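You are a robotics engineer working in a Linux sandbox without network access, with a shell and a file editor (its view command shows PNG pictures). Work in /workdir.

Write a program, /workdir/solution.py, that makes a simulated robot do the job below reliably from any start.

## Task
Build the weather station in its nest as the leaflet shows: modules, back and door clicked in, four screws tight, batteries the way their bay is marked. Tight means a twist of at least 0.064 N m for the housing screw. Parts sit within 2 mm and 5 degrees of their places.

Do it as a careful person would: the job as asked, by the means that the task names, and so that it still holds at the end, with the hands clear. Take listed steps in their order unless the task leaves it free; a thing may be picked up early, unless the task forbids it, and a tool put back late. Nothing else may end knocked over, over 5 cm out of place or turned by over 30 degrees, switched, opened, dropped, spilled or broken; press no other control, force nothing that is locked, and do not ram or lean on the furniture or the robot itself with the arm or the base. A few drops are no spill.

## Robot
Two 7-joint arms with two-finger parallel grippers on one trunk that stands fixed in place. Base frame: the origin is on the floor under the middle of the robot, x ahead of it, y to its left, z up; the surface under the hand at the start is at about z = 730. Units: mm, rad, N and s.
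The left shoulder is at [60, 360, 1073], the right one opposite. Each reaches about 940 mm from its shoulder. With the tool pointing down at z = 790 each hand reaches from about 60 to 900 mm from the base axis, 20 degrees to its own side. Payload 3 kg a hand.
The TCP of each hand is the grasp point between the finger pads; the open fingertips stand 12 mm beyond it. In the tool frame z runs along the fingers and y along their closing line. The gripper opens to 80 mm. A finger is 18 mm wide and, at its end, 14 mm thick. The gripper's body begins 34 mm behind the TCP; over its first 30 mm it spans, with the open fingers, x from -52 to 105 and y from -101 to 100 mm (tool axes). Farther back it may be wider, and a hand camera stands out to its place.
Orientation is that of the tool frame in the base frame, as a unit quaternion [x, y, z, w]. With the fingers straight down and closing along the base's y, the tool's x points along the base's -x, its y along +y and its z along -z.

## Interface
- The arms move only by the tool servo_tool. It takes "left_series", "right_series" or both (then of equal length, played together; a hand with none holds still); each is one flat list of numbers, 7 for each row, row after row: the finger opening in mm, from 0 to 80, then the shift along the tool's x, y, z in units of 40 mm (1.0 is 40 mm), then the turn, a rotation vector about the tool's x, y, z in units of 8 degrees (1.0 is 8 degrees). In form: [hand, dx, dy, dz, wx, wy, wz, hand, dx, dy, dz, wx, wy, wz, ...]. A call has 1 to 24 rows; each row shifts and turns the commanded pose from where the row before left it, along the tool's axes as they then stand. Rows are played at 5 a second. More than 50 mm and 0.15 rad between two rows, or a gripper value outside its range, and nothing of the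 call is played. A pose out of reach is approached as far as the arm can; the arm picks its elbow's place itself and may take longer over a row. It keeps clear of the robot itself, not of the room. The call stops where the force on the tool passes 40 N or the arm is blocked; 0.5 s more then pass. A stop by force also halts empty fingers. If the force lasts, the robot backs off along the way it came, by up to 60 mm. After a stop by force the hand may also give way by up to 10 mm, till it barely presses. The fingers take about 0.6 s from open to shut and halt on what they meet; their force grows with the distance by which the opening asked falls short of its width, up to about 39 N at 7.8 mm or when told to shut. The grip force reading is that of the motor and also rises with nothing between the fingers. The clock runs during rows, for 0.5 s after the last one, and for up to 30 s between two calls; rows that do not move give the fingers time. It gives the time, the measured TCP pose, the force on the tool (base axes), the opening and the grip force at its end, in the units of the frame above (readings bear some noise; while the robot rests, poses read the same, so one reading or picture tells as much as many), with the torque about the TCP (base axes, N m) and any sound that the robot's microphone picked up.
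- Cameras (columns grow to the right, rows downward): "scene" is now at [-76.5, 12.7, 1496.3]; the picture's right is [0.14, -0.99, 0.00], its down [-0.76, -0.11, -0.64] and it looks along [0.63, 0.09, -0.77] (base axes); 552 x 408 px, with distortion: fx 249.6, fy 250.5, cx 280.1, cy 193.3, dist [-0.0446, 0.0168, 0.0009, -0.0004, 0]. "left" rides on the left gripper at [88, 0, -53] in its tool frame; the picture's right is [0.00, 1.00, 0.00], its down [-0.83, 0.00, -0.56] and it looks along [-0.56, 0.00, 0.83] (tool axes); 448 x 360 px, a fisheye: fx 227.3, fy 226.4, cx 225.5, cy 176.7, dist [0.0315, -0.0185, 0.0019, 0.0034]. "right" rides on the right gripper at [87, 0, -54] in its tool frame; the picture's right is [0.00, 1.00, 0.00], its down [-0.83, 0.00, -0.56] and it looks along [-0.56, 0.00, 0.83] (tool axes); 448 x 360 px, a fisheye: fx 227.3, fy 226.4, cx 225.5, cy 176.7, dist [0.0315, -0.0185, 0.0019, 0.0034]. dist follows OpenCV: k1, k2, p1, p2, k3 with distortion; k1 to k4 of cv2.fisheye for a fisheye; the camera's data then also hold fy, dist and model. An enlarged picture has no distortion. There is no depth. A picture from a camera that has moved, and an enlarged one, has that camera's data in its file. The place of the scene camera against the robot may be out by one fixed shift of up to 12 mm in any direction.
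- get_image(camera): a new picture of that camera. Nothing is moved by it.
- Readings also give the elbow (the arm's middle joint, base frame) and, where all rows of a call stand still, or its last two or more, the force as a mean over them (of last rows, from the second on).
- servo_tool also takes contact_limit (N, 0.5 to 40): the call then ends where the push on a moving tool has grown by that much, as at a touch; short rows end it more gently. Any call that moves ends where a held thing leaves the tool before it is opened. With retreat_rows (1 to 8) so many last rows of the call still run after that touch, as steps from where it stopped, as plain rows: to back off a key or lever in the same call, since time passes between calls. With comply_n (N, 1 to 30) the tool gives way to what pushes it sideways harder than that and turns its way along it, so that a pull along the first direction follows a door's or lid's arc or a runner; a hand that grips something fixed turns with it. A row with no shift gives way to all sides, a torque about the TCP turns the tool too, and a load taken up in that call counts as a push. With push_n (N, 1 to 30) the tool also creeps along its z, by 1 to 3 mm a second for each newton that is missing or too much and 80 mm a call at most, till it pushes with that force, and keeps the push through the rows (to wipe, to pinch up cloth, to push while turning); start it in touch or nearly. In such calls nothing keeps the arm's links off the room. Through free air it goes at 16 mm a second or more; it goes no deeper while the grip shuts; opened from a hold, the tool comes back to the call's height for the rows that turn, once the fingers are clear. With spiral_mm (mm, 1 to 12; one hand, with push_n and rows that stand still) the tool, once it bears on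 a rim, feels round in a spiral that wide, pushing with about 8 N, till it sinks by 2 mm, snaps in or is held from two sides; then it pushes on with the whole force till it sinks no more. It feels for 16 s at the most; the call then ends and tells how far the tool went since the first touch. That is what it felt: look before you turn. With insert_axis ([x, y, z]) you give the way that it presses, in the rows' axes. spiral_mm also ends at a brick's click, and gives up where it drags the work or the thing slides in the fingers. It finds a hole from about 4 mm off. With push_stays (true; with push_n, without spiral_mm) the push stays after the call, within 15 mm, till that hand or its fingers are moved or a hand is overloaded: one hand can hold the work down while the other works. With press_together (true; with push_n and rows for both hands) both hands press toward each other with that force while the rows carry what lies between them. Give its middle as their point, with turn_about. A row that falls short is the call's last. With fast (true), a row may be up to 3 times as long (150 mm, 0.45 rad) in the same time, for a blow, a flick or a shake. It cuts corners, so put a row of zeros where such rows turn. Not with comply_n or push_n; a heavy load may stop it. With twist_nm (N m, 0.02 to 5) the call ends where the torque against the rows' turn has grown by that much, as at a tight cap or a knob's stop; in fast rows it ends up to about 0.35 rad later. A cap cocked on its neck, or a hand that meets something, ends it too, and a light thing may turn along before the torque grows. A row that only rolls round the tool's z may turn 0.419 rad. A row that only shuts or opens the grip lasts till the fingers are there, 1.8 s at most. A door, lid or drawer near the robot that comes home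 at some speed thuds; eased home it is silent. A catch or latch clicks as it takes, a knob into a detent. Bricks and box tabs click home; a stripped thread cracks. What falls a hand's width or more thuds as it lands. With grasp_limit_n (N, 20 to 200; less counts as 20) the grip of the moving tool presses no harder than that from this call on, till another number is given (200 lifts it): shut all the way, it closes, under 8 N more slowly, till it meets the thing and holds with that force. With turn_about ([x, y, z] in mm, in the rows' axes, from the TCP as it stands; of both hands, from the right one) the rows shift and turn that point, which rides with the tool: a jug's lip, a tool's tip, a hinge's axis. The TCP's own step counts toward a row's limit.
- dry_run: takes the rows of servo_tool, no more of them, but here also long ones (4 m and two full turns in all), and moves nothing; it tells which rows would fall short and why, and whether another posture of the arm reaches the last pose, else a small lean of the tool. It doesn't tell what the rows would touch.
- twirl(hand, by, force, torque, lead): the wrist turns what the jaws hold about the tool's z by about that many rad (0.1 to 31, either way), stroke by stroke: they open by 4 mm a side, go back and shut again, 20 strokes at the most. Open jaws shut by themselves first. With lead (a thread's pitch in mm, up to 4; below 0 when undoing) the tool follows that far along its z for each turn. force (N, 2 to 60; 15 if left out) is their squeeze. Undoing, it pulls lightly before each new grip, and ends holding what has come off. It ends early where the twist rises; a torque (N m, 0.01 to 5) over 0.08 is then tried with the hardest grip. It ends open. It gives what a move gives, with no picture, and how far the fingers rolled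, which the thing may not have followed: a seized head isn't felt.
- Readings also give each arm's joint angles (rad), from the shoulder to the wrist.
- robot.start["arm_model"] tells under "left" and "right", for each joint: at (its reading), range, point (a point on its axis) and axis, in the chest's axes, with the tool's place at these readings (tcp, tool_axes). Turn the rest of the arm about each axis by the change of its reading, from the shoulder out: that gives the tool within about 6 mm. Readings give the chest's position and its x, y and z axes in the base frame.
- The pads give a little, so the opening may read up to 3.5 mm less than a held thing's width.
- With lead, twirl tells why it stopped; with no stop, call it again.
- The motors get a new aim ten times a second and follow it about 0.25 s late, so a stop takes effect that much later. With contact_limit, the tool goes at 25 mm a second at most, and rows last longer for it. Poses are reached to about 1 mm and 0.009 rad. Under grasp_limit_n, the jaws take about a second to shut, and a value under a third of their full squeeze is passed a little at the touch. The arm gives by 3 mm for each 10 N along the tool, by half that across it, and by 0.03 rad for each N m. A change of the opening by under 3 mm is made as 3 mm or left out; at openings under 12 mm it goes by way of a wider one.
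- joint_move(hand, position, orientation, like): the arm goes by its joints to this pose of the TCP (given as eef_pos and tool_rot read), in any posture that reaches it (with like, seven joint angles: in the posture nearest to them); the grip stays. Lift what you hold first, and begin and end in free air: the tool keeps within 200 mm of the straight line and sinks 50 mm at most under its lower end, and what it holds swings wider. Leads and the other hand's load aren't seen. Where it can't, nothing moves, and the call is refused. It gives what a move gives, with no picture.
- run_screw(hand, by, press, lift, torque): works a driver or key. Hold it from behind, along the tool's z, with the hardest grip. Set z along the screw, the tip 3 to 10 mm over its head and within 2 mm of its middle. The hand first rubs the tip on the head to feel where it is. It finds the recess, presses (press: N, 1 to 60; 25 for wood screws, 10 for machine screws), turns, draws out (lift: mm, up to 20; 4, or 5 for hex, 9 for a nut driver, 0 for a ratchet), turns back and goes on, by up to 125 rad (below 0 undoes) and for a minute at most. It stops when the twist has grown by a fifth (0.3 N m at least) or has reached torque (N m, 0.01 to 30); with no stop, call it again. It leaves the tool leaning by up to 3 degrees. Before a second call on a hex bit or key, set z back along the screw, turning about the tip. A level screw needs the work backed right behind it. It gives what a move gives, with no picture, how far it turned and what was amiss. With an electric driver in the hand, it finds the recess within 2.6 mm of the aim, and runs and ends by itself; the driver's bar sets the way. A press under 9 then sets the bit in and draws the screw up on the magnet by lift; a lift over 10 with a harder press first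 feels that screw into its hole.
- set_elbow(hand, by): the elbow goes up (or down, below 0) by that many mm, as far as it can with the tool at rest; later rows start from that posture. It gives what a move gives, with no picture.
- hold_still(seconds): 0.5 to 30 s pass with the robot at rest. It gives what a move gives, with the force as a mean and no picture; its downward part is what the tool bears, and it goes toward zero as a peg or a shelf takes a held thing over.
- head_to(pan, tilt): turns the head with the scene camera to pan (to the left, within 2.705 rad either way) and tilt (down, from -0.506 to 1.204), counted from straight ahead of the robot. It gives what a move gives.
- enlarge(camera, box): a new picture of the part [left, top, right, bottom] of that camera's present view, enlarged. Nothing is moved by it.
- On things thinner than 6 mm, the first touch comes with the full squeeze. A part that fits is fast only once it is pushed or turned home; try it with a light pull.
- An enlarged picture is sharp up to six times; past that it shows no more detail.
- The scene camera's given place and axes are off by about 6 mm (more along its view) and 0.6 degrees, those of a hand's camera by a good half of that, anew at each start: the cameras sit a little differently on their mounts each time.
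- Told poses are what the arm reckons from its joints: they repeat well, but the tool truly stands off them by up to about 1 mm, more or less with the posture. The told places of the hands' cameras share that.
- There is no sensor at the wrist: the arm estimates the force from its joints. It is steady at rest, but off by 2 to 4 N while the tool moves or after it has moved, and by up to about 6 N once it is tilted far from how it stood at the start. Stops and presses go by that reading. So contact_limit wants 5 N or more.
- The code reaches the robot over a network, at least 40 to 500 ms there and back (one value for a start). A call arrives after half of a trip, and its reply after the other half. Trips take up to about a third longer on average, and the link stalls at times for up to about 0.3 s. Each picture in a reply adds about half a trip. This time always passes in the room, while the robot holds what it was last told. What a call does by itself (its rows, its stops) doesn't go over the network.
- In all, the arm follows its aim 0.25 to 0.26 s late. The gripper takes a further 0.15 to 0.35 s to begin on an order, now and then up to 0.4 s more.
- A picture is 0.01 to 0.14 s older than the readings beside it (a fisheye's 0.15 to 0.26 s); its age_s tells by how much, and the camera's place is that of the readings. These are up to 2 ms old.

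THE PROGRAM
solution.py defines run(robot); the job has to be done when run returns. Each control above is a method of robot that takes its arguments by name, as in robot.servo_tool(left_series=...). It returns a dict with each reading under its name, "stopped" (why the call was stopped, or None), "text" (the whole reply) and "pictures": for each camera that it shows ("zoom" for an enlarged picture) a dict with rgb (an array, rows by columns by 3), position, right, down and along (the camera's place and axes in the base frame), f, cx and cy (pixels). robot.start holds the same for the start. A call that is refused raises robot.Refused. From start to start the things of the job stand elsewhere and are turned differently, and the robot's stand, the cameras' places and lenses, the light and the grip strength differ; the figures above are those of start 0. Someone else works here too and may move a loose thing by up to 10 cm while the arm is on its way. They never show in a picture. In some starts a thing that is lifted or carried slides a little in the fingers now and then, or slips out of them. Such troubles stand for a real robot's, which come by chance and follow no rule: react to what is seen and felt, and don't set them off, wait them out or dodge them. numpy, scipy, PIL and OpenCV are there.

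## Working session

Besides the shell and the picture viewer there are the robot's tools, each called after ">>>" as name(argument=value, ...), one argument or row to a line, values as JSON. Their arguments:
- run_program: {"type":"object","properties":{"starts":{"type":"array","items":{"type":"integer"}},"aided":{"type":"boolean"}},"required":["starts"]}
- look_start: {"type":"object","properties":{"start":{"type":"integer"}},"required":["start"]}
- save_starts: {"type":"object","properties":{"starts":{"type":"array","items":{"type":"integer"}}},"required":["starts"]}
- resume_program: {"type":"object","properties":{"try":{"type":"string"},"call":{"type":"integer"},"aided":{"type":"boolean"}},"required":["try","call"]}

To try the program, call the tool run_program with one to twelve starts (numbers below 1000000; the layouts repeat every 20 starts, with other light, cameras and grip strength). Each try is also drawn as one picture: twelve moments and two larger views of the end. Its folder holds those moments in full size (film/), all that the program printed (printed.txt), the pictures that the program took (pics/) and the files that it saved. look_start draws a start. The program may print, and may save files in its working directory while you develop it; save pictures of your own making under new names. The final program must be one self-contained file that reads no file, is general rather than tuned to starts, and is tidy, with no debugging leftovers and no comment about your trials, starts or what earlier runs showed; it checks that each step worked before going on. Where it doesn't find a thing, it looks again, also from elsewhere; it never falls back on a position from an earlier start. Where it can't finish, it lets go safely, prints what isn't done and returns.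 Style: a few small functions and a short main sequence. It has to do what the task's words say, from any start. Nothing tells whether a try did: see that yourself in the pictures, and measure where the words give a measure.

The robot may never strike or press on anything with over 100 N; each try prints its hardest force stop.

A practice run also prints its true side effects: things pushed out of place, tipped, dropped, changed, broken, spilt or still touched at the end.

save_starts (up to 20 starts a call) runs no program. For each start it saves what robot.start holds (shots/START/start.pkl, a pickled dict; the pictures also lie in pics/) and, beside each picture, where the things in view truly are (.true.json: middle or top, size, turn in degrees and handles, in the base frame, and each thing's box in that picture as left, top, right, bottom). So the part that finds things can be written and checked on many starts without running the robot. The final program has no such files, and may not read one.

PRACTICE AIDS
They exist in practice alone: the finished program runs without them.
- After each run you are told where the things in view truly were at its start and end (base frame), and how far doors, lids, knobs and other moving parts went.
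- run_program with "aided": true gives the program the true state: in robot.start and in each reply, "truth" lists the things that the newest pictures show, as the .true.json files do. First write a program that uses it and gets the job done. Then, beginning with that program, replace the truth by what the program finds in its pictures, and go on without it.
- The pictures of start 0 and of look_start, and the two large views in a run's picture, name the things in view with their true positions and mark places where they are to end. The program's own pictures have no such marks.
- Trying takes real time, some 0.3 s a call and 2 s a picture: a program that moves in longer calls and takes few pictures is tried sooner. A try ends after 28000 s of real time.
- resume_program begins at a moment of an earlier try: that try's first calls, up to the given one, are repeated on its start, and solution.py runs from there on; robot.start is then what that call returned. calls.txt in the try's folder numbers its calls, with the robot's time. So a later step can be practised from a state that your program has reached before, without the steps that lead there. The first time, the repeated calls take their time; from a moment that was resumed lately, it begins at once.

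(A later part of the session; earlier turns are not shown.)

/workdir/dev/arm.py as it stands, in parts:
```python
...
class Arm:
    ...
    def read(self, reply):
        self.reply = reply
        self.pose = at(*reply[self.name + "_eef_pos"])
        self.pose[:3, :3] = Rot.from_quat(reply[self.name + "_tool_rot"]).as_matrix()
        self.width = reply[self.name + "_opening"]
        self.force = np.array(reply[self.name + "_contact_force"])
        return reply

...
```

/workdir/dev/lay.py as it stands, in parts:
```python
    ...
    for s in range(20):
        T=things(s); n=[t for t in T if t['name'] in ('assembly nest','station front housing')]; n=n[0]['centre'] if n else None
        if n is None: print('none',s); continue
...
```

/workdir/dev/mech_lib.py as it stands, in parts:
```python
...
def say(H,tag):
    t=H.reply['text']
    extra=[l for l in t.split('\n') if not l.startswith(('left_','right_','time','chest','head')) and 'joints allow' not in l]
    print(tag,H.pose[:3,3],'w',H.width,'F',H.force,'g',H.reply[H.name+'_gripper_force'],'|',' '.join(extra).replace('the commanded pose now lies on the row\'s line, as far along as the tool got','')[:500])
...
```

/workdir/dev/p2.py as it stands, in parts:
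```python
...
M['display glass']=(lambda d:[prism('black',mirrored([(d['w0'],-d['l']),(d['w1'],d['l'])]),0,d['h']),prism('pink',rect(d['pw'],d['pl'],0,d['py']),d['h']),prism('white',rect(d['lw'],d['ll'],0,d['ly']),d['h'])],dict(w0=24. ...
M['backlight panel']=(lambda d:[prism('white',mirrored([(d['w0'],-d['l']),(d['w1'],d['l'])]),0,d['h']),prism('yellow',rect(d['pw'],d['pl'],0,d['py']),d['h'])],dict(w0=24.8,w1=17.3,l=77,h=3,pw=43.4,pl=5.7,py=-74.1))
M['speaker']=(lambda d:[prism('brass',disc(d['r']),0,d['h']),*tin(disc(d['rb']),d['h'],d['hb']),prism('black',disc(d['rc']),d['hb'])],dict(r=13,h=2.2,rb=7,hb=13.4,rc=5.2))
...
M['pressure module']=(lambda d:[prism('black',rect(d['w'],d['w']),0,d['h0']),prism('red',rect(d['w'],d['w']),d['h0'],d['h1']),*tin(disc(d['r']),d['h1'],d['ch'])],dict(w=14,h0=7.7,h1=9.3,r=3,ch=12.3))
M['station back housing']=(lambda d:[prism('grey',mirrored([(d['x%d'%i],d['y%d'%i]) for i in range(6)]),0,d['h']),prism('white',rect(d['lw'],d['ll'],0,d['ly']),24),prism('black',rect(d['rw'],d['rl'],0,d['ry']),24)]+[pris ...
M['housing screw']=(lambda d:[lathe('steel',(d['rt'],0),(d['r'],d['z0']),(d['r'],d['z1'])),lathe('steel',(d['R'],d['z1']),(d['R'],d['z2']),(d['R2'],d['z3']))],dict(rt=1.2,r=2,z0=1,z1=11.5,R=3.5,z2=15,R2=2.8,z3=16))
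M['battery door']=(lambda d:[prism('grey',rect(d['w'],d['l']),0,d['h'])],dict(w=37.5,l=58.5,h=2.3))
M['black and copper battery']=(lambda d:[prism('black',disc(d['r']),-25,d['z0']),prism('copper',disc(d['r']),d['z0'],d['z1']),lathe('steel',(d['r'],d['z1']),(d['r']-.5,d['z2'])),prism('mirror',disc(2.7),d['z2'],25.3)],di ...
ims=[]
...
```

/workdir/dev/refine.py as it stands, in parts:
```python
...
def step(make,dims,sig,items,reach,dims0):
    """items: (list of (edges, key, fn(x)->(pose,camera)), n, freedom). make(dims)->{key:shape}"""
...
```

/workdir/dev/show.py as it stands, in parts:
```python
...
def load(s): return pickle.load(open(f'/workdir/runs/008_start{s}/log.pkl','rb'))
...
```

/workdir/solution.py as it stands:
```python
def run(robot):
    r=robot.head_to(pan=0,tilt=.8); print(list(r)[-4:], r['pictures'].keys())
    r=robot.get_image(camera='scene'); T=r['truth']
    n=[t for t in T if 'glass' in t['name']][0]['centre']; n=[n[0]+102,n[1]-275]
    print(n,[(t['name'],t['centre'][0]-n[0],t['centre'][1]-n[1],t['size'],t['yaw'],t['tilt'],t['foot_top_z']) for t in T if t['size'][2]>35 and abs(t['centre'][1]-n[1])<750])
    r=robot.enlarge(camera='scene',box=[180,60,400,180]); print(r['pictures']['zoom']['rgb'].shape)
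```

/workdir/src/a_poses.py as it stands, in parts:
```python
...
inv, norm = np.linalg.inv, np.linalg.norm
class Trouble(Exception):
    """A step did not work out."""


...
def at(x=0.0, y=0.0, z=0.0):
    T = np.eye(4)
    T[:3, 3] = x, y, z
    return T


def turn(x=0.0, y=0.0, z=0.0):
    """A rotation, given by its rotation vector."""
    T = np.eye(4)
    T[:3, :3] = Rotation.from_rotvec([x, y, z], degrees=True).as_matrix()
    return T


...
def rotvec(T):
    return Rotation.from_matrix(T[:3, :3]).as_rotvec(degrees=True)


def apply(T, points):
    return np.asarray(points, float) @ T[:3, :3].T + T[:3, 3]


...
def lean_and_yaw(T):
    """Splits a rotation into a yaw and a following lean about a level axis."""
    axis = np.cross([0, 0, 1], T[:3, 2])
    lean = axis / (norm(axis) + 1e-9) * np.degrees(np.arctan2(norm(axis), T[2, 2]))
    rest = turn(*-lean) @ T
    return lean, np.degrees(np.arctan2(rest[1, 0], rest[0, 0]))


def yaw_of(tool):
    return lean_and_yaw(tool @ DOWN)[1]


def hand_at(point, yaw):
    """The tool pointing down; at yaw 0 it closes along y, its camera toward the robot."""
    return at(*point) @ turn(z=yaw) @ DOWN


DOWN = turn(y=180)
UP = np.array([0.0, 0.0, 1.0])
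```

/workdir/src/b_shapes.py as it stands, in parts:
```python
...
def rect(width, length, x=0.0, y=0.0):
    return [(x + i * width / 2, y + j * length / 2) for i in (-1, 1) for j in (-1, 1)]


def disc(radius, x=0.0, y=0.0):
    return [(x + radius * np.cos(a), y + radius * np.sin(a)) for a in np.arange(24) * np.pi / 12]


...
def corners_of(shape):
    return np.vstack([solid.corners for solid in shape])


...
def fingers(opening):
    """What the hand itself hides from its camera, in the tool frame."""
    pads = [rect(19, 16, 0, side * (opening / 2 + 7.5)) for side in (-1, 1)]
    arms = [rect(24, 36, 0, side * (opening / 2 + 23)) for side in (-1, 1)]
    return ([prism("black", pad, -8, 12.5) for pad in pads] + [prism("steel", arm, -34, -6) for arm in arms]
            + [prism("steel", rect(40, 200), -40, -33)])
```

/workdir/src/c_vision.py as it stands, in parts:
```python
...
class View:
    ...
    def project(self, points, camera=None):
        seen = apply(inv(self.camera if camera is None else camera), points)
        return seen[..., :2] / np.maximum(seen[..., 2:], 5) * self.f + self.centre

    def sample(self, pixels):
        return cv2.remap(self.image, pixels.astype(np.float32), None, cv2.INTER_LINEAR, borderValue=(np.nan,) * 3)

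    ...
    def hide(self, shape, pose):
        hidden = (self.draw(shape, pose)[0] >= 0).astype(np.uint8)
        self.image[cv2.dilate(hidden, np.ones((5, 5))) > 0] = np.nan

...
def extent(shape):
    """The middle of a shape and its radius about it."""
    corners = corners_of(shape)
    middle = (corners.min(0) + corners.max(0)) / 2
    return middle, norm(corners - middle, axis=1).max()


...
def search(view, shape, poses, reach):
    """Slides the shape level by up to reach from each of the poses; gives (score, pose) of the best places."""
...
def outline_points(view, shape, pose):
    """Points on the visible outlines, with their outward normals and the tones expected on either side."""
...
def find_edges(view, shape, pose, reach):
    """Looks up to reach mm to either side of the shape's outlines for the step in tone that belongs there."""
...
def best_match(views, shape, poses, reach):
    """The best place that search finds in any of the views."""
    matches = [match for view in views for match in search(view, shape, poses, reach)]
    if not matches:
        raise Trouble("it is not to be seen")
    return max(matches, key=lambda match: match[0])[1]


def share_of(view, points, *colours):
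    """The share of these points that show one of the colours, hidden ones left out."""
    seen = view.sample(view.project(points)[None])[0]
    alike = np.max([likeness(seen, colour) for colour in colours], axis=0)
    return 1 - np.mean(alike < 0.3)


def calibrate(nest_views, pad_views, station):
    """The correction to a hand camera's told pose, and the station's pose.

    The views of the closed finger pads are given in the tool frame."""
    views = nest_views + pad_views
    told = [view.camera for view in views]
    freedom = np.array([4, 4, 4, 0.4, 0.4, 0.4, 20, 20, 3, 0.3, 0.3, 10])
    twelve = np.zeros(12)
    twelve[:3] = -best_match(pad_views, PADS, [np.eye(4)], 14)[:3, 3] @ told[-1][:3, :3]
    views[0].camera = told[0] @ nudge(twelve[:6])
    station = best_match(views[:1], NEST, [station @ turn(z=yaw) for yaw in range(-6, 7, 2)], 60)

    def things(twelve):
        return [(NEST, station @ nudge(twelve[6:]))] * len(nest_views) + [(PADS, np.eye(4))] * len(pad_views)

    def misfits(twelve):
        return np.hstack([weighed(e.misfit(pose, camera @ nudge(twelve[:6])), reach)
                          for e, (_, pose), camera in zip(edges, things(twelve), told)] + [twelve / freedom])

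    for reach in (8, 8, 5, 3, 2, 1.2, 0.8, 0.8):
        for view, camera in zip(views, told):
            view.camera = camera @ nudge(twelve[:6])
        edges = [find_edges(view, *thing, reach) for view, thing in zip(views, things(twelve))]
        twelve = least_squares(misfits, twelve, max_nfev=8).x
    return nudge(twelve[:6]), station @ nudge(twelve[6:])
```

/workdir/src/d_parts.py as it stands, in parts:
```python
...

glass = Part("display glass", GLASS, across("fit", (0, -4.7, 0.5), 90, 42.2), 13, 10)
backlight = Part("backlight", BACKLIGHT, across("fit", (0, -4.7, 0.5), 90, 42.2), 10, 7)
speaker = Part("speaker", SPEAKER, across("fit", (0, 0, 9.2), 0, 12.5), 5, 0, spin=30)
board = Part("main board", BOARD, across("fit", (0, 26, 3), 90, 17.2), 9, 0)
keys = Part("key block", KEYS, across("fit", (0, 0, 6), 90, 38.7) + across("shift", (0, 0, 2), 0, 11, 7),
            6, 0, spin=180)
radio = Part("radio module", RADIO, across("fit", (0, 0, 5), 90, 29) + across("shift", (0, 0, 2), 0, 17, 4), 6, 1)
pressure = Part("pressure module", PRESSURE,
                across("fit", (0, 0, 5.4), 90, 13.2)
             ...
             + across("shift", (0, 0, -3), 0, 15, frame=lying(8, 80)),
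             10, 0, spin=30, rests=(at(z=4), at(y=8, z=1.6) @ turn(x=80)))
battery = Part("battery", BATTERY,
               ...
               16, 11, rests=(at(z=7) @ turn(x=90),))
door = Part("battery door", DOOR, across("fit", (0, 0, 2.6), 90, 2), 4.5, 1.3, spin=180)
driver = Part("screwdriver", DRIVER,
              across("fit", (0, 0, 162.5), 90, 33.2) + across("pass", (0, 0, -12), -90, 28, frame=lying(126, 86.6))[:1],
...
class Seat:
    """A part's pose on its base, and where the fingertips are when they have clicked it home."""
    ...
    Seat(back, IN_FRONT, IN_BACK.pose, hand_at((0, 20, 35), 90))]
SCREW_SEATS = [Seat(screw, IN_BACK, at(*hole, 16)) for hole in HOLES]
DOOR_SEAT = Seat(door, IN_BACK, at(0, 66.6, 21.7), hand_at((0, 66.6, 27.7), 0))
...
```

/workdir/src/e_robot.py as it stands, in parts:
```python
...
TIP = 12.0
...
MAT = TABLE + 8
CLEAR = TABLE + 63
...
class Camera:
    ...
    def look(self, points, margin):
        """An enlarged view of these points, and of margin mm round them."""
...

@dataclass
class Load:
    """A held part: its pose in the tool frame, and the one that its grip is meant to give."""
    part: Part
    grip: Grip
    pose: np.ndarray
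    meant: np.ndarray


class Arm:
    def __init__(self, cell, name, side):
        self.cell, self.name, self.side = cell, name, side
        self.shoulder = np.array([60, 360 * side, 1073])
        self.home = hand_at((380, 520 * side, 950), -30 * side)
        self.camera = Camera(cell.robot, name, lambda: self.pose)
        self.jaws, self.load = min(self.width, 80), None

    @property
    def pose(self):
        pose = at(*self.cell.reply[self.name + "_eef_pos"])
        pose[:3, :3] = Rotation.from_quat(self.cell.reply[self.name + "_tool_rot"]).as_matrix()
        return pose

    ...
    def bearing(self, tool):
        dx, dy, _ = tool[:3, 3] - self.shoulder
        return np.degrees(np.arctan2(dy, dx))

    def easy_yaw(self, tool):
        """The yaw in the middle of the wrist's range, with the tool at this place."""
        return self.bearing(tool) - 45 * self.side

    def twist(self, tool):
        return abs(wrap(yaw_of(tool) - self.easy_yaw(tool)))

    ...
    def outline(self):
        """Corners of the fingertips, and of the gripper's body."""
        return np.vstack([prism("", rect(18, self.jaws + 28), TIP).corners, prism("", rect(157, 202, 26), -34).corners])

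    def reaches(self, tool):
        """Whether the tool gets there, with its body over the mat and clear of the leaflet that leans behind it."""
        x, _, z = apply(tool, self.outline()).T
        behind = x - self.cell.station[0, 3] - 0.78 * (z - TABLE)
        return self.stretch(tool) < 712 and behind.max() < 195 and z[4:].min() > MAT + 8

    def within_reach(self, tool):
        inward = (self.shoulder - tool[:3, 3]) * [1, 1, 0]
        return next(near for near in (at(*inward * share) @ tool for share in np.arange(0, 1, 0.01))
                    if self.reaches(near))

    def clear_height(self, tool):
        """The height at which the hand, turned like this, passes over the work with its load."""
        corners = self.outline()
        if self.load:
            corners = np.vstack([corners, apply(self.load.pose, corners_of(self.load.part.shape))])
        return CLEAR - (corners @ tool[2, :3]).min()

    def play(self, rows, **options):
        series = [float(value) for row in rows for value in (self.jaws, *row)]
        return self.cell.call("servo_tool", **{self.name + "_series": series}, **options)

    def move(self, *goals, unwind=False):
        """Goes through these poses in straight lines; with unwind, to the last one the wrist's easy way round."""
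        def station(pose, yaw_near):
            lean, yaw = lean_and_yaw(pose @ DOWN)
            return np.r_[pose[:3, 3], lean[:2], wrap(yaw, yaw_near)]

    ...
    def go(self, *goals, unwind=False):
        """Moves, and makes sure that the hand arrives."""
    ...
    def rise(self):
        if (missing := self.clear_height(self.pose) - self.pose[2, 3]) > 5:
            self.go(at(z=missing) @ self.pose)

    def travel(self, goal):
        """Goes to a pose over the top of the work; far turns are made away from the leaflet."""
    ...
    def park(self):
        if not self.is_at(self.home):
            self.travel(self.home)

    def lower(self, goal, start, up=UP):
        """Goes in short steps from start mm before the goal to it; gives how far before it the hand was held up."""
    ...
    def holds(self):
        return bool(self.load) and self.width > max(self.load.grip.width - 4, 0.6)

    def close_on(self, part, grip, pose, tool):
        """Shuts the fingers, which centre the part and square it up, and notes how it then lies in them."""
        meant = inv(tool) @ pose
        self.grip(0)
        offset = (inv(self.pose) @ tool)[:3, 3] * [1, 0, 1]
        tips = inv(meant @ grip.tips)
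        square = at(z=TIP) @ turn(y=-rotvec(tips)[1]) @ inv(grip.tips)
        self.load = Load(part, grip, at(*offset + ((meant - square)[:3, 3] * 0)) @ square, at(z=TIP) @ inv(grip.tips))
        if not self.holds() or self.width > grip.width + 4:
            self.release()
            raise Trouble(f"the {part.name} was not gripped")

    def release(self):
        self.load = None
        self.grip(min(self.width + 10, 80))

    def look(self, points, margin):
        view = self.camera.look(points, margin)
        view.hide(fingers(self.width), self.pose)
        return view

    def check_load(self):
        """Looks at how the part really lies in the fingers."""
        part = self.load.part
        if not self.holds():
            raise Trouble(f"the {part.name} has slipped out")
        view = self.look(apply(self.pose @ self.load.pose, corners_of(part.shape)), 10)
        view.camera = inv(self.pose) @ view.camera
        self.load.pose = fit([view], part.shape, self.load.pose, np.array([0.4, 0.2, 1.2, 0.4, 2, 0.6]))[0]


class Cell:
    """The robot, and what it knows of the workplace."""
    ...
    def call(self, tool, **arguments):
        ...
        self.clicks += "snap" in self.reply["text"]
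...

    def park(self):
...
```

```bash
cd /workdir && python3 - <<'EOF'
s=open('src/e_robot.py').read()
a=s.index('@dataclass\nclass Load'); b=s.index('class Arm')
s=s[:a]+'''@dataclass
class Load:
    """A held part, and its pose in the tool frame."""
    part: Part
    grip: Grip
    pose: np.ndarray

    @property
    def slip(self):
        """Where the fingertips ought to be on the part, seen from where they are."""
        return at(z=-TIP) @ self.pose @ self.grip.tips

    def corners(self):
        return apply(self.pose, corners_of(self.part.shape))


'''+s[b:]
a=s.index('    def close_on'); b=s.index('        if not self.holds() or self.width')
s=s[:a]+'''    def close_on(self, part, grip, pose):
        """Shuts the fingers, which centre the part and square it up, and notes how it then lies in them."""
        self.grip(0)
        slip = Load(part, grip, inv(self.pose) @ pose).slip
        self.load = Load(part, grip, at(slip[0, 3], 0, slip[2, 3] + TIP) @ turn(y=rotvec(slip)[1]) @ inv(grip.tips))
'''+s[b:]
s=s.replace('''        corners = self.outline()
        if self.load:
            corners = np.vstack([corners, apply(self.load.pose, corners_of(self.load.part.shape))])
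        return CLEAR - (corners @ tool[2, :3]).min()
''','''        return CLEAR + self.overhang(tool)
''').replace('''    def clear_height(self, tool):''','''    def overhang(self, tool):
        """How far the hand, turned like this, and its load hang below the TCP."""
        corners = np.vstack([self.outline(), self.load.corners()]) if self.load else self.outline()
        return -(corners @ tool[2, :3]).min()

    def clear_height(self, tool):''').replace('''        """The height at which the hand, turned like this, passes over the work with its load."""\n''','')
s=s.replace("self.look(apply(self.pose @ self.load.pose, corners_of(part.shape)), 10)","self.look(apply(self.pose, self.load.corners()), 10)")
open('src/e_robot.py','w').write(s)
EOF
cat > src/f_find.py <<'EOF'
# ------------------------------------------------- finding things

def square(middle, half):
    return np.array([(*corner, 0) for corner in rect(2 * half, 2 * half)]) + middle


def middle_of(shape, pose):
    return apply(pose, extent(shape)[0])


def hover(arm, point, yaw, extra=0.0, aside=np.eye(4)):
    """Brings the hand over a point, or as near to that as it gets."""
    tool = hand_at((*point[:2], 0), yaw) @ aside
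    arm.travel(arm.within_reach(at(z=arm.clear_height(tool) + extra) @ tool))


def get_bearings(cell):
    """Finds the station, and corrects each camera by how it shows the station and the hand's own fingers."""
    cell.park()
    view = cell.head.look(square(cell.station[:3, 3], 330), 0)
    seen = cell.station = best_match([view], NEST, [cell.station @ turn(z=yaw) for yaw in range(-40, 41, 4)], 220)
    for arm in cell.arms:
        nest_views, pad_views = [], []
        for yaw, extra in ((0, 150), (0, 20), (-90, 20), (-180, 20)):
            hover(arm, cell.station[:3, 3], yaw * arm.side, extra)
            nest_views.append(arm.look(apply(cell.station, corners_of(NEST)), 15 + extra / 3))
        arm.grip(0)
        for y in (-60, 60):
            hover(arm, apply(cell.station, (-10, y, 0)), 0)
            pad_views.append(arm.camera.look(apply(arm.pose, (0, 0, 2)), 22))
            pad_views[-1].camera = inv(arm.pose) @ pad_views[-1].camera
        arm.grip(50)
        arm.camera.correction, cell.station = calibrate(nest_views, pad_views, cell.station)
    cell.head.correction = at(*(cell.station - seen)[:3, 3] @ cell.head.mount[:3, :3])


def matches(cell, view, part, spot, reach):
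    """Where round the spot the view seems to show a loose part of this kind, the likeliest first."""
    for other, pose in cell.seated:
        if other is part:
            view.hide(part.shape, cell.station @ pose)
    yaws = range(0, 360, 4 if extent(part.shape)[1] > 45 else 10)
    found = [match for rest in part.rests for match in
             search(view, part.shape, [at(*spot[:2], MAT) @ turn(z=yaw) @ rest for yaw in yaws], reach)]
    return sorted(found, key=lambda match: -match[0])


def likely_spots(cell, part):
    """Where the part was last, then where the head's camera seems to show it, then all over the bench."""
    if part.name in cell.last_seen:
        yield cell.last_seen.pop(part.name)
    cell.park()
    tiles = [apply(cell.station, (x, y, -7)) for y in (0, -220, 220, -440, 440) for x in (-110, 110)]
    radius = extent(part.shape)[1]
    seen = [match for tile in tiles
            for match in matches(cell, cell.head.look(square(tile, 115 + radius), 0), part, tile, 115)]
    for _, pose in sorted(seen, key=lambda match: -match[0])[:3]:
        yield middle_of(part.shape, pose)
    yield from tiles


def close_views(arm, shape, pose, yaw):
    """Two views of a thing, or of each end of a long one, with the hand turned as it will work there."""
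    corners, (middle, radius) = corners_of(shape), extent(shape)
    length = np.eye(3)[np.ptp(corners, axis=0).argmax()] * (np.ptp(corners, axis=0).max() / 2 - 25)
    views = []
    for spot in apply(pose, [middle - length, middle + length] if radius > 45 else [middle]):
        for extra, aside in ((20, at(-55, 25)), (0, at())):
            hover(arm, spot, yaw, extra, aside)
            views.append(arm.look(spot, 48))
    return views


def identify(arm, part, guess, eye):
    """Fits a part that was seen from the eye, which may lie higher, lower or aslant; gives pose and quality."""
    middle = middle_of(part.shape, guess)
    views = close_views(arm, part.shape, guess, arm.bearing(at(*middle)))
    sight = (middle - eye) / (middle - eye)[2]
    best = guess, 0.0
    for tilt, dz in itertools.product(((0, 0), (14, 0), (-14, 0), (0, 14), (0, -14)), (0, -8, 8)):
        trial = at(*middle + dz * sight) @ turn(*tilt) @ at(*-middle) @ guess
        fitted = fit(views, part.shape, trial, np.array([5, 5, 3, 3, 3, 8]))
        if fitted[1] > best[1] + 0.08:
            best = fitted
        if best[1] > 0.65:
            break
    return best


def find(cell, part):
    """The pose of a loose part, and a view of what lies round it."""
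    for spot in likely_spots(cell, part):
        arm = min(cell.arms, key=lambda arm: norm(spot - arm.shoulder))
        hover(arm, spot, arm.bearing(at(*spot)), 90)
        view = arm.look(square(spot, 115 + extent(part.shape)[1]), 0)
        for score, guess in matches(cell, view, part, spot, 115)[:2]:
            if score > 0.18:
                pose, quality = identify(arm, part, guess, view.camera[:3, 3])
                if quality > 0.4:
                    cell.last_seen[part.name] = middle_of(part.shape, pose)
                    view.hide(part.shape, pose)
                    return pose, view
    raise Lost(f"no {part.name} is to be found")


def locate(arm, seat, yaw):
    """Measures the seat's base from where the hand will work; gives the seat's pose and the views."""
    cell, base = arm.cell, seat.base
    views = close_views(arm, seat.part.shape, cell.station @ base.pose @ seat.pose, yaw)
    pose, quality = fit(views, base.shape, cell.station @ base.pose, np.array([3, 3, 1, 0.15, 0.15, 1]))
    if quality < 0.25:
        raise Trouble("the station is not where it was")
    cell.station = pose @ inv(base.pose)
    return pose @ seat.pose, views
EOF
cat > src/g_handle.py <<'EOF'
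# ------------------------------------------------- handling things

@dataclass
class Way:
    """A way to pick a part up; placer is the arm that will then fit it, if it needn't be shifted first."""
    part: Part
    pose: np.ndarray
    grip: Grip
    arm: Arm
    pitch: float
    placer: Arm = None

    @property
    def tool(self):
        tips = self.pose @ self.grip.tips
        corner = 9 * abs(np.sin(np.radians(self.pitch)))
        return at(z=corner) @ hand_at(tips[:3, 3], yaw_of(tips)) @ turn(y=self.pitch) @ at(z=-TIP)

    @property
    def last_grip(self):
        return self.grip if self.grip.role == "fit" else self.part.grips[0]


def placing_tool(arm, part, held, goal):
    """The tool's pose that brings a part held like this to the goal, the easiest way round."""
    turns = (0, 180) if part.spin <= 180 else (0,)
    return min((goal @ turn(z=yaw) @ inv(held) for yaw in turns), key=arm.twist)


def planned_tool(arm, way, goal):
    return placing_tool(arm, way.part, at(z=TIP) @ inv(way.last_grip.tips), goal)


def ways_to_take(cell, part, pose, goal):
    for grip, spin, arm in itertools.product(part.grips, range(0, 360, part.spin), cell.arms):
        upright = -(pose @ turn(z=spin) @ grip.tips)[2, 2]
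        ways = [Way(part, pose @ turn(z=spin), grip, arm, pitch) for pitch in (0, 10, -10, 20, -20, 30, -30)]
        way = upright > 0.9 and next((way for way in ways if arm.reaches(way.tool)), None)
        if way:
            placer = {"fit": arm, "pass": arm.other}.get(grip.role)
            if placer and not way.pitch and upright > 0.99 and placer.reaches(planned_tool(placer, way, goal)):
                way.placer = placer
            yield way


def effort(way, view, goals):
    """Lower for ways that lead straight to the goals, with room for the fingers and an easy wrist."""
    tool, placer = way.tool, way.placer
    under = [(x, side * (way.grip.opening / 2 + y), TIP) for x in (-9, -4, 0, 4, 9) for side in (-1, 1)
             for y in range(-4, 15, 2)]
    crowding = 1 - share_of(view, apply(tool, under), "mat", "wood")
    failures = sum(norm((tool - other)[:3, 3]) < 6 and abs(tool[:3, 1] @ other[:3, 1]) > 0.95
                   for other in way.arm.cell.blocked)
    cost = 8 * crowding + 3 * failures + abs(way.pitch) / 20 + (way.arm.twist(tool) / 180) ** 4
    if not placer:
        return cost + 2 + way.arm.stretch(tool) / 1000
    ends = [planned_tool(placer, way, goal) for goal in goals]
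    return (cost + (placer.twist(ends[0]) / 180) ** 4 + max(map(placer.stretch, [tool, *ends])) / 1000
            + 0.5 * np.mean([not placer.reaches(end) for end in ends]))


def choose(cell, part, goals):
    """Finds a part and a way to bring it to the first goal; if it lies badly, it is shifted to a free spot first."""
    for _ in range(3):
        pose, view = find(cell, part)
        ways = list(ways_to_take(cell, part, pose, goals[0]))
        if not ways:
            raise Lost(f"the {part.name} lies where no hand can take it")
        way = min(ways, key=lambda way: effort(way, view, goals))
        if way.placer:
            return way
        spots = free_spots(cell, part, pose)
        take(way)
        set_down(way.arm, spots)
    raise Trouble(f"the {part.name} can't be brought to lie well")


def take(way):
    """Measures the part anew from where the hand will grip it, and lifts it."""
    arm, part = way.arm, way.part
    arm.grip(way.grip.opening)
    views = close_views(arm, part.shape, way.pose, yaw_of(way.tool))
    way.pose, quality = fit(views, part.shape, way.pose, np.array([3, 3, 2, 1.5, 1.5, 4]))
    if quality < 0.3:
        raise Trouble(f"the {part.name} is no longer where it was")
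    arm.travel(at(z=arm.clear_height(way.tool) - way.tool[2, 3]) @ way.tool)
    arm.cell.blocked.append(way.tool)
    if arm.lower(way.tool, np.ptp(apply(way.pose, corners_of(part.shape))[:, 2]) + 10) > way.grip.slack:
        raise Trouble(f"the fingers have no room at the {part.name}")
    arm.close_on(part, way.grip, way.pose)
    arm.cell.blocked.pop()
    arm.rise()
    arm.check_load()


def free_spots(cell, part, pose=None):
    """Spots of bare mat, each with the room that there is round it."""
    cell.park()
    view = cell.head.look(apply(cell.station, [(x, y, -7) for x in (-190, 150) for y in (-420, 420)]), 0)
    if pose is not None:
        view.hide(part.shape, pose)
    radius = extent(part.shape)[1] + 35
    near = np.array([(x, y, 0) for x, y in itertools.product(np.linspace(-radius, radius, 41), repeat=2)
                     if np.hypot(x, y) < radius])
    spots = [apply(cell.station, (x, y, -7)) for x in range(-150, 101, 25) for y in range(-375, 376, 25)]
    return [(spot, share_of(view, spot + near, "mat")) for spot in spots]


def set_down(arm, spots):
    """Lays the load on the freest spot that both hands reach."""
    def cost(choice):
        stretch = max(hand.stretch(hand_at(choice[0] + 15 * UP, 0)) for hand in arm.cell.arms)
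        return -choice[1] + max(stretch - 660, 0) / 1000

    spot = min(spots, key=cost)[0]
    tool = hand_at(spot, arm.easy_yaw(at(*spot))) @ turn(y=np.clip(-rotvec(arm.load.slip)[1], -18, 18))
    lay(arm, at(z=arm.overhang(tool)) @ tool)


def lay(arm, tool):
    """Lowers the load till it lies, about where the tool has this pose, and lets go."""
    arm.travel(at(z=arm.clear_height(tool) - tool[2, 3]) @ tool)
    arm.lower(at(z=-2) @ tool, 14)
    arm.cell.last_seen[arm.load.part.name] = middle_of(arm.load.part.shape, arm.pose @ arm.load.pose)
    arm.release()
    arm.rise()


def hand_over(giver, grip):
    """The part is held upright between the arms: one hand has it from its own side, the other from above."""
    taker, part = giver.other, giver.load.part
    level_arm, level_grip = (taker, grip) if grip.role == "pass" else (giver, giver.load.grip)
    meeting = at(450, 0, 930 - level_grip.tips[2, 3]) @ turn(z=90 - 90 * level_arm.side)
    giver.travel(meeting @ inv(giver.load.pose))
    giver.move(meeting @ inv(giver.load.pose))
    pose = giver.pose @ giver.load.pose
    tool = pose @ grip.tips @ at(z=-TIP)
    taker.grip(grip.opening)
    taker.travel(tool @ at(z=-60))
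    try:
        if taker.lower(tool, 20, -tool[:3, 2]) > grip.slack:
            raise Trouble(f"the fingers have no room at the {part.name}")
        taker.close_on(part, grip, pose)
        giver.release()
    finally:
        empty = giver if taker.load else taker
        empty.go(empty.pose @ at(x=8))
        empty.go(empty.pose @ at(z=-60))
        empty.park()


def fetch(way):
    take(way)
    if way.placer is not way.arm:
        hand_over(way.arm, way.last_grip)


def bring_over(arm, goal):
    """Carries the load over its goal; gives the tool's pose that puts it there."""
    part = arm.load.part
    tool = placing_tool(arm, part, arm.load.pose, goal)
    arm.travel(at(z=arm.clear_height(tool) - tool[2, 3]) @ tool)
    arm.check_load()
    slip = arm.load.slip
    if abs(slip[0, 3]) > 5 or abs(slip[2, 3]) > 3 or norm(rotvec(slip)) > 7:
        raise Trouble(f"the {part.name} has slid in the fingers")
    return placing_tool(arm, part, arm.load.pose, goal)


def insert(arm, goal):
    """Lowers the load into its seat, feeling round for it where it is held up, and lets go."""
    part, tool = arm.load.part, bring_over(arm, goal)
    bottom, start = at(z=part.stop - 1.5) @ tool, part.entry - part.stop + 10
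    tried = []
    for x, y in [(0, 0)] + [spot for radius in (0.8, 1.5) for spot in disc(radius)[::4]]:
        left = arm.lower(at(x, y) @ bottom, start)
        tried.append((left + np.hypot(x, y) / 2, x, y))
        if left < max(3, 1.5 + (part.entry - part.stop) / 2):
            break
    else:
        arm.lower(at(*min(tried)[1:]) @ bottom, start)
    arm.release()


def click_home(arm, tips):
    """Presses with the shut fingers, harder by steps, till a catch is heard."""
    tool = min((tips @ turn(z=yaw) @ at(z=-TIP) for yaw in (0, 180)), key=arm.twist)
    arm.rise()
    arm.grip(0)
    arm.travel(at(z=arm.clear_height(tool) - tool[2, 3]) @ tool)
    arm.lower(tool, 12)
    before = arm.cell.clicks
    for force in (12, 20, 28):
        if arm.cell.clicks == before:
            arm.play([np.zeros(6)] * 6, push_n=force)


def thread(arm, goal):
    """Turns a screw in with the fingers till it sits."""
    for _ in range(6):
        arm.lower(hand_at(goal[:3, 3] + (12.8 + TIP) * UP, yaw_of(arm.pose)), 2)
        if arm.cell.call("twirl", hand=arm.name, by=16, force=20, torque=0.04, lead=0.7)["stopped"]:
            break
    arm.jaws = arm.width


def is_seated(arm, seat, yaw):
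    arm.rise()
    arm.grip(50)
    goal, views = locate(arm, seat, yaw)
    pose, quality = fit(views, seat.part.shape, goal, np.array([2, 2, 1.5, 1, 1, 2]))
    shift = middle_of(seat.part.shape, pose) - middle_of(seat.part.shape, goal)
    return quality > 0.25 and norm(shift) < 2 and norm(rotvec(inv(goal) @ pose)) < 4
EOF
cat > src/h_job.py <<'EOF'
# ------------------------------------------------- the job

def free_hands(cell):
    """Lifts the hands from the work, and lays down whatever they hold."""
    for arm in cell.arms:
        if arm.load and not arm.holds():
            arm.cell.last_seen[arm.load.part.name] = arm.pose[:3, 3]
            arm.release()
        arm.rise()
    for arm in cell.arms:
        if arm.load:
            set_down(arm, free_spots(cell, arm.load.part))


def persist(cell, step, *arguments):
    """Does a step, and begins it anew when something goes wrong."""
    for _ in range(8):
        try:
            return step(cell, *arguments)
        except Trouble as trouble:
            print(f"Trying again: {trouble}.")
            free_hands(cell)
    raise Lost("it went wrong again and again")


def mount(cell, seat):
    part, goal = seat.part, cell.station @ seat.base.pose @ seat.pose
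    way = choose(cell, part, [goal])
    arm, yaw = way.placer, yaw_of(planned_tool(way.placer, way, goal))
    goal = locate(arm, seat, yaw)[0]
    fetch(way)
    clicks = cell.clicks
    insert(arm, goal)
    cell.last_seen[part.name] = goal[:3, 3]
    if part is screw:
        thread(arm, goal)
    if seat.press is not None and cell.clicks == clicks:
        click_home(arm, goal @ inv(seat.pose) @ seat.press)
    if not is_seated(arm, seat, yaw) or (seat.press is not None and cell.clicks == clicks):
        raise Trouble(f"the {part.name} is not home")
    cell.seated.append((part, seat.base.pose @ seat.pose))
    del cell.last_seen[part.name]


def tighten(cell, loose):
    """Tightens the loose screws that one hand reaches, and lays the driver back where it lay."""
    def over(seat):
        return cell.station @ seat.base.pose @ seat.pose @ at(z=16 + 5)

    way = choose(cell, driver, [over(seat) for seat in loose])
    arm = way.placer
    fetch(way)
    for seat in [seat for seat in loose if arm.reaches(planned_tool(arm, way, over(seat)))]:
        for _ in range(4):
            locate(arm, seat, yaw_of(planned_tool(arm, way, over(seat))))
            arm.lower(bring_over(arm, over(seat)), 3)
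            stopped = cell.call("run_screw", hand=arm.name, by=10, press=10, lift=4, torque=0.08)["stopped"]
            arm.rise()
            if "twist" in str(stopped):
                loose[:] = [other for other in loose if other is not seat]
                break
    arm.check_load()
    hand_over(arm, way.grip)
    lay(way.arm, way.pose @ inv(way.arm.load.pose))


def battery_seats(cell):
    """Reads the bay's marks: the plus end of each cell goes where its picture is copper."""
    bay = cell.station @ IN_BACK.pose @ at(0, BAY_Y, 7)
    arm = min(cell.arms, key=lambda arm: arm.stretch(bay @ DOWN))
    hover(arm, bay[:3, 3], -90 * arm.side, 40, at(x=-75))
    view = arm.look(bay[:3, 3], 40)
    seats = []
    for x in BAY_X:
        ends = [apply(bay, [(x + dx, end * y, 0) for dx in range(-4, 5) for y in range(8, 20)]) for end in (-1, 1)]
        copper = [np.nanmean(view.sample(view.project(end)[None])[..., 2]) for end in ends]
        if not abs(copper[0] - copper[1]) > 0.1:
            raise Trouble("the marks in the bay can't be read")
        pose = at(x, BAY_Y, 14.5) @ turn(z=180 * np.argmax(copper)) @ turn(x=90)
        seats.append(Seat(battery, IN_BACK, pose, hand_at((x - 2 * np.sign(x), BAY_Y, 21.5), 0)))
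    return seats


def fit_housing(cell):
    for seat in HOUSING_SEATS:
        persist(cell, mount, seat)


def fit_screws(cell):
    for seat in SCREW_SEATS:
        persist(cell, mount, seat)
    loose = list(SCREW_SEATS)
    for _ in range(3):
        if loose:
            persist(cell, tighten, loose)
    if loose:
        raise Lost(f"{len(loose)} screws are not tight")


def fit_batteries(cell):
    for seat in persist(cell, battery_seats) + [DOOR_SEAT]:
        persist(cell, mount, seat)


def run(robot):
    cell = Cell(robot)
    stages = [("finding the station", get_bearings), ("the inner parts and the back", fit_housing),
              ("the screws", fit_screws), ("the batteries and the door", fit_batteries)]
    try:
        while stages:
            stages[0][1](cell)
            stages.pop(0)
        print("The weather station is built.")
    except (Trouble, Lost, robot.Refused) as reason:
        print(f"Stopped, because {reason}. Not done: {'; '.join(name for name, _ in stages)}.")
    try:
        free_hands(cell)
        cell.park()
    except (Trouble, robot.Refused) as reason:
        print(f"The hands are not parked, because {reason}.")
EOF
python3 - <<'EOF'
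s=open('/workdir/src/a_poses.py').read()
s=s.replace('''    """A step did not work out."""
''','''    """A step did not work out, and may be tried again."""


class Lost(Exception):
    """The job can't go on."""
''')
open('/workdir/src/a_poses.py','w').write(s)
EOF
```

```text
(no output)
```

```bash
cd /workdir && python3 - <<'EOF'
s=open('src/d_parts.py').read()
s=s.replace("10, 0, spin=30, rests=(at(z=4)","14, 4, spin=30, rests=(at(z=4)").replace("at(*hole, 16)","at(*hole, 12)")
open('src/d_parts.py','w').write(s)
s=open('src/g_handle.py').read()
s=s.replace("for y in (-420, 420)]), 0)","for y in (-420, 420)]), 60)")
open('src/g_handle.py','w').write(s)
EOF
cat > dev/shim.py <<'EOF'


# ================= development shim (not part of the final program) =================
import time as _time, pickle as _pickle, traceback as _tb
np.set_printoptions(precision=1, suppress=True, linewidth=200)
_S = dict(n=0, t=0.0, truth=[], log=None, cell=None, k=0)
_NAMES = {id(v): k for k, v in globals().items() if k in
          'FRONT NEST GLASS BACKLIGHT SPEAKER BOARD PRESSURE RADIO KEYS BACK SCREW BATTERY DOOR DRIVER PADS'.split()}
_TRUE = dict(FRONT='front housing', NEST='front housing', GLASS='display glass', BACKLIGHT='backlight panel', SPEAKER='speaker', BOARD='main board', PRESSURE='pressure module',
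             RADIO='radio module', KEYS='key block', BACK='back housing', SCREW='housing screw', BATTERY='copper battery', DOOR='battery door', DRIVER='screwdriver', PADS='--')
def _log(*a):
    if _S['log'] is None: _S['log'] = open('log.txt', 'w')
    _S['log'].write('#%d %.0fs ' % (_S['n'], _S['t']) + ' '.join(str(x) for x in a) + '\n'); _S['log'].flush()
def _ps(T):
    l, y = lean_and_yaw(T); return '%s lean%s yaw%.1f' % (T[:3, 3], l[:2], y)
def _ts(T):
    l, y = lean_and_yaw(T @ DOWN); return '%s lean%s yaw%.0f' % (T[:3, 3], l[:2], y)
class _Robot:
    def __init__(s, r): s.r, s.Refused, s.start = r, r.Refused, r.start
    def __getattr__(s, name):
        def f(**k):
            _S['n'] += 1
            rep = getattr(s.r, name)(**k)
            _S['t'] = rep.get('time', _S['t'])
            if rep.get('truth') and rep.get('pictures'): _S['truth'] = rep['truth']
            extra = [l for l in rep['text'].split('\n') if not l.startswith(('left_', 'right_', 'time', 'chest', 'head'))]
            if name not in ('enlarge', 'get_image') and (name != 'servo_tool' or 'push_n' in k or any('joints allow' not in l for l in extra)):
                h = k.get('hand') or ('left' if 'left_series' in k else 'right')
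                _log('   ', name, h, k.get('push_n', ''), rep.get(h + '_eef_pos'), 'F', rep.get(h + '_contact_force'), ' | '.join(extra)[:300])
            return rep
        return f
def _rgb(view):
    L, a, b = np.moveaxis(np.nan_to_num(view.image, nan=-1), -1, 0); rg = L + b / 3
    return np.clip((np.exp(np.dstack([rg - b, rg - a / 2, rg + a / 2])) - .1) * 255, 0, 255).astype(np.uint8)
def _overlay(views, shape, pose, tag):
    ims = []
    for view in views:
        im = (255 * (_rgb(view) / 255.) ** .7).astype(np.uint8)
        for u in view.project(apply(pose, outline_points(view, shape, pose)[0])): cv2.circle(im, tuple(np.int32(u * 16)), 8, (0, 0, 255), -1, cv2.LINE_AA, 4)
        for u in find_edges(view, shape, pose, .8).found: cv2.circle(im, tuple(np.int32(u * 16)), 6, (0, 255, 0), -1, cv2.LINE_AA, 4)
        ims.append(cv2.resize(im, (int(im.shape[1] * 448 / im.shape[0]), 448)))
    cv2.imwrite('f%04d_%s.jpg' % (_S['n'], tag), np.hstack(ims), [cv2.IMWRITE_JPEG_QUALITY, 85])
def _truth(name, point):
    c = [t for t in _S['truth'] if _TRUE[name] in t['name'] and 'rest' not in t['name']]
    if not c: return ''
    t = min(c, key=lambda t: norm(np.array(t['centre']) - point))
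    return 'TRUE d=%s yaw%s tilt%s' % (point - t['centre'], t['yaw'], t['tilt'])
def _wrap(name, post, owner=None):
    old = getattr(owner, name) if owner else globals()[name]
    def new(*a, **k):
        r = old(*a, **k)
        try: post(r, *a, **k)
        except Exception: _log('shim error', _tb.format_exc()[-300:])
        return r
    if owner: setattr(owner, name, new)
    else: globals()[name] = new
import sys as _sys
def _fit(r, views, shape, guess, freedom, **k):
    who = _sys._getframe(2).f_code.co_name; name = _NAMES[id(shape)]
    if who == 'identify': _S['views'] = views; _log('      try q%.2f' % r[1], _ps(r[0])); return
    m = middle_of(shape, r[0]); d = m - middle_of(shape, guess)
    if who == 'check_load':
        _log('  fit', who, name, 'q%.2f' % r[1], 'moved', d, rotvec(r[0] @ inv(guess)))
    else: _log('  fit', who, name, 'q%.2f' % r[1], 'moved', d, rotvec(r[0] @ inv(guess)), _ps(r[0]), _truth(name, m))
    _overlay(views, shape, r[0], who + '_' + name)
    if KEEP: _pickle.dump((name, who, [(_rgb(v), np.isnan(v.image[..., 0]), v.camera, v.f, v.centre) for v in views], guess, r[0]), open('k%04d_%s_%s.pkl' % (_S['n'], who, name), 'wb'))
_wrap('fit', _fit)
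def _ident(r, arm, part, guess, eye):
    name = _NAMES[id(part.shape)]
    _log('  identify', arm.name, name, 'q%.2f' % r[1], _ps(r[0]), _truth(name, middle_of(part.shape, r[0]))); _overlay(_S['views'], part.shape, r[0], 'identify_' + name)
_wrap('identify', _ident)
def _matches(r, cell, view, part, spot, reach):
    s = ' '.join('%.2f%s' % (sc, middle_of(part.shape, T)[:2].round()) for sc, T in r[:4])
    if _sys._getframe(2).f_code.co_name == 'find': _log('  hand matches', s)
    elif r and r[0][0] > .15: _log('     head matches', s)
_wrap('matches', _matches)
def _cal(r, nest, pads, st):
    _log('calibrate', r[0][:3, 3], rotvec(r[0]).round(2).tolist(), _ps(r[1]), _truth('NEST', apply(r[1], (0, 0, 16))))
    _overlay(nest, NEST, r[1], 'cal'); _overlay(pads, PADS, np.eye(4), 'pads')
_wrap('calibrate', _cal)
_wrap('lower', lambda r, arm, goal, start, up=UP: _log('  lower', arm.name, 'left %.1f' % r, 'err', (arm.pose - goal)[:3, 3], rotvec(arm.pose @ inv(goal)), _ts(arm.pose), 'F', arm.cell.reply[arm.name + '_contact_force']), Arm)
_wrap('close_on', lambda r, arm, part, grip, pose: _log('  gripped', arm.name, part.name, grip.role, 'w', arm.width, 'slip', arm.load.slip[:3, 3], rotvec(arm.load.slip)), Arm)
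_wrap('check_load', lambda r, arm: _log('    slip', arm.load.slip[:3, 3], rotvec(arm.load.slip), 'w', arm.width, _truth(_NAMES[id(arm.load.part.shape)], middle_of(arm.load.part.shape, arm.pose @ arm.load.pose))), Arm)
_take, _mount, _Cell, _run, _persist = take, mount, Cell, run, persist
def take(way):
    _log(' TAKE', way.part.name, way.grip.role, way.arm.name, 'pitch', way.pitch, 'placer', way.placer and way.placer.name, 'twist %.0f stretch %.0f' % (way.arm.twist(way.tool), way.arm.stretch(way.tool)))
    return _take(way)
def mount(cell, seat):
    k = _S['k']
    if k < SKIP:
        cell.seated.append((seat.part, seat.base.pose @ seat.pose)); _S['k'] += 1; return
    if k >= STOP: raise Lost('dev stop')
    _log('MOUNT', k, seat.part.name, 'state', repr([cell.station.round(6).tolist(), cell.head.correction.round(6).tolist()] + [a.camera.correction.round(6).tolist() for a in cell.arms]))
    _mount(cell, seat); _S['k'] += 1
_print = print
def print(*a):
    _log('PRINT', *a); _print('#%d k%d' % (_S['n'], _S['k']), *a)
if STATE:
    def get_bearings(cell):
        cell.station, cell.head.correction, cell.arms[0].camera.correction, cell.arms[1].camera.correction = map(np.array, STATE)
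def run(robot):
    t = _time.time()
    try: _run(_Robot(robot))
    except Exception: print(_tb.format_exc()[-900:])
    print('real %.0f s, cpu %.0f s, sim %.0f s' % (_time.time() - t, _time.process_time(), _S['t']))
EOF
cat > build.py <<'EOF'
"""build.py [dev [key=value ...]]"""
import glob, sys
text = "\n\n".join(open(f).read().rstrip("\n") + "\n" for f in sorted(glob.glob("/workdir/src/*.py")))
if len(sys.argv) > 1:
    o = dict(SKIP=0, STOP=99, KEEP=0, STATE=None, FROM=None, EXTRA=None)
    o.update(a.split("=", 1) for a in sys.argv[2:])
    if o["FROM"]:
        line = [l for l in open(f"/workdir/runs/{o['FROM']}/log.txt") if f" MOUNT {o['SKIP']} " in l][0]
        o["STATE"] = line.split(" state ")[1].strip(); print("resume at call", line.split()[0])
    text += "\n" + "".join(f"{k} = {o[k]}\n" for k in ("SKIP", "STOP", "KEEP", "STATE")) + open("/workdir/dev/shim.py").read()
    if o["EXTRA"]: text += open(o["EXTRA"]).read()
open("/workdir/solution.py", "w").write(text)
compile(text, "solution.py", "exec"); print(len(text.splitlines()), "lines")
EOF
python3 build.py dev STOP=2 KEEP=1 && python3 -c "import solution" && python3 -m pyflakes solution.py 2>/dev/null | head
```

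```text
1279 lines
```

>>> run_program(
  starts=[0],
  aided=true,
)

```text
start 0: the program ran to its end; ended at 35 s after 21 calls; force stops 0; side effects: none; picture: runs/042_start0/film.png
truly, at the start (base frame, mm): display glass middle [466.0, 350.0, 747.0], turned -90.0 degrees; backlight panel middle [550.0, 350.0, 747.0], turned -90.0 degrees; speaker middle [563.0, -278.0, 745.0], turned -109.0 degrees; main board middle [668.0, -195.0, 752.0], turned -90.0 degrees; key block middle [606.0, -220.0, 749.0], turned 24.0 degrees; radio module middle [673.0, -63.0, 745.0], turned -158.0 degrees; pressure module middle [626.0, -79.0, 744.0], turned 35.0 degrees; station back housing middle [668.0, 355.0, 750.0], turned -90.0 degrees; housing screw middle [461.0, -21.0, 741.0], turned 53.0 degrees; housing screw middle [472.0, 28.0, 741.0], turned 149.0 degrees; housing screw middle [484.0, -34.0, 741.0], turned 178.0 degrees; battery door middle [483.0, -160.0, 749.0], turned -90.0 degrees; black and copper battery middle [477.0, -90.0, 745.0], turned 123.0 degrees; black and copper battery middle [619.0, -320.0, 745.0], turned 78.0 degrees; screw rack middle [468.0, 150.0, 743.0], turned 0.0 degrees; glass rest middle [508.0, 350.0, 742.0], turned -90.0 degrees
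truly, at the end (base frame, mm): display glass middle [466.0, 350.0, 747.0], turned -90.0 degrees; backlight panel middle [550.0, 350.0, 747.0], turned -90.0 degrees; speaker middle [563.0, -278.0, 745.0], turned -109.0 degrees; main board middle [668.0, -195.0, 752.0], turned -90.0 degrees; key block middle [606.0, -220.0, 749.0], turned 24.0 degrees; radio module middle [673.0, -63.0, 745.0], turned -158.0 degrees; pressure module middle [626.0, -79.0, 744.0], turned 35.0 degrees; station back housing middle [668.0, 355.0, 750.0], turned -90.0 degrees; housing screw middle [461.0, -21.0, 741.0], turned 53.0 degrees; housing screw middle [472.0, 28.0, 741.0], turned 149.0 degrees; housing screw middle [484.0, -34.0, 741.0], turned 178.0 degrees; battery door middle [483.0, -160.0, 749.0], turned -90.0 degrees; black and copper battery middle [477.0, -90.0, 745.0], turned 123.0 degrees; black and copper battery middle [619.0, -320.0, 745.0], turned 78.0 degrees; station front housing middle [568.0, 75.0, 761.0], turned -90.0 degrees; assembly nest middle [568.0, 75.0, 746.0], turned -90.0 degrees
#21 k0 ^^
  File "solution.py", line 751, in get_bearings
    arm.camera.correction, cell.station = calibrate(nest_views, pad_views, cell.station)
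                                          ~~~~~~~~~^^^^^^^^^^^^^^^^^^^^^^^^^^^^^^^^^^^^^
  File "solution.py", line 1225, in new
    r = old(*a, **k)
  File "solution.py", line 357, in calibrate
    twelve[:3] = -best_match(pad_views, PADS, [np.eye(4)], 14)[:3, 3] @ told[-1][:3, :3]
                  ~~~~~~~~~~^^^^^^^^^^^^^^^^^^^^^^^^^^^^^^^^^^
  File "solution.py", line 336, in best_match
    matches = [match for view in views for match in search(view, shape, poses, reach)]
                                                    ~~~~~~^^^^^^^^^^^^^^^^^^^^^^^^^^^
  File "solution.py", line 245, in search
    best, half = scores.max(0), len(scores[0]) // 2
                                ~~~^^^^^^^^^^^
TypeError: object of type 'numpy.int64' has no len()

#21 k0 real 20 s, cpu 1 s, sim 35 s
```

```bash
cd /workdir && python3 - <<'EOF'
s=open('src/c_vision.py').read()
s=s.replace("The views of the closed finger pads are given in the tool frame.","The views of the shut finger pads are given as if the tool had the pose DOWN.")
s=s.replace("PADS, [np.eye(4)], 14)","PADS, [DOWN], 14)").replace("[(PADS, np.eye(4))]","[(PADS, DOWN)]")
open('src/c_vision.py','w').write(s)
s=open('src/f_find.py').read()
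s=s.replace("pad_views[-1].camera = inv(arm.pose)","pad_views[-1].camera = DOWN @ inv(arm.pose)")
open('src/f_find.py','w').write(s)
s=open('dev/shim.py').read()
s=s.replace("_overlay(pads, PADS, np.eye(4), 'pads')","_overlay(pads, PADS, DOWN, 'pads')")
open('dev/shim.py','w').write(s)
EOF
python3 build.py dev STOP=2 KEEP=1; wc -l src/*
```

```text
1279 lines
   72 src/a_poses.py
   91 src/b_shapes.py
  208 src/c_vision.py
   98 src/d_parts.py
  241 src/e_robot.py
  114 src/f_find.py
  213 src/g_handle.py
  120 src/h_job.py
 1157 total
```

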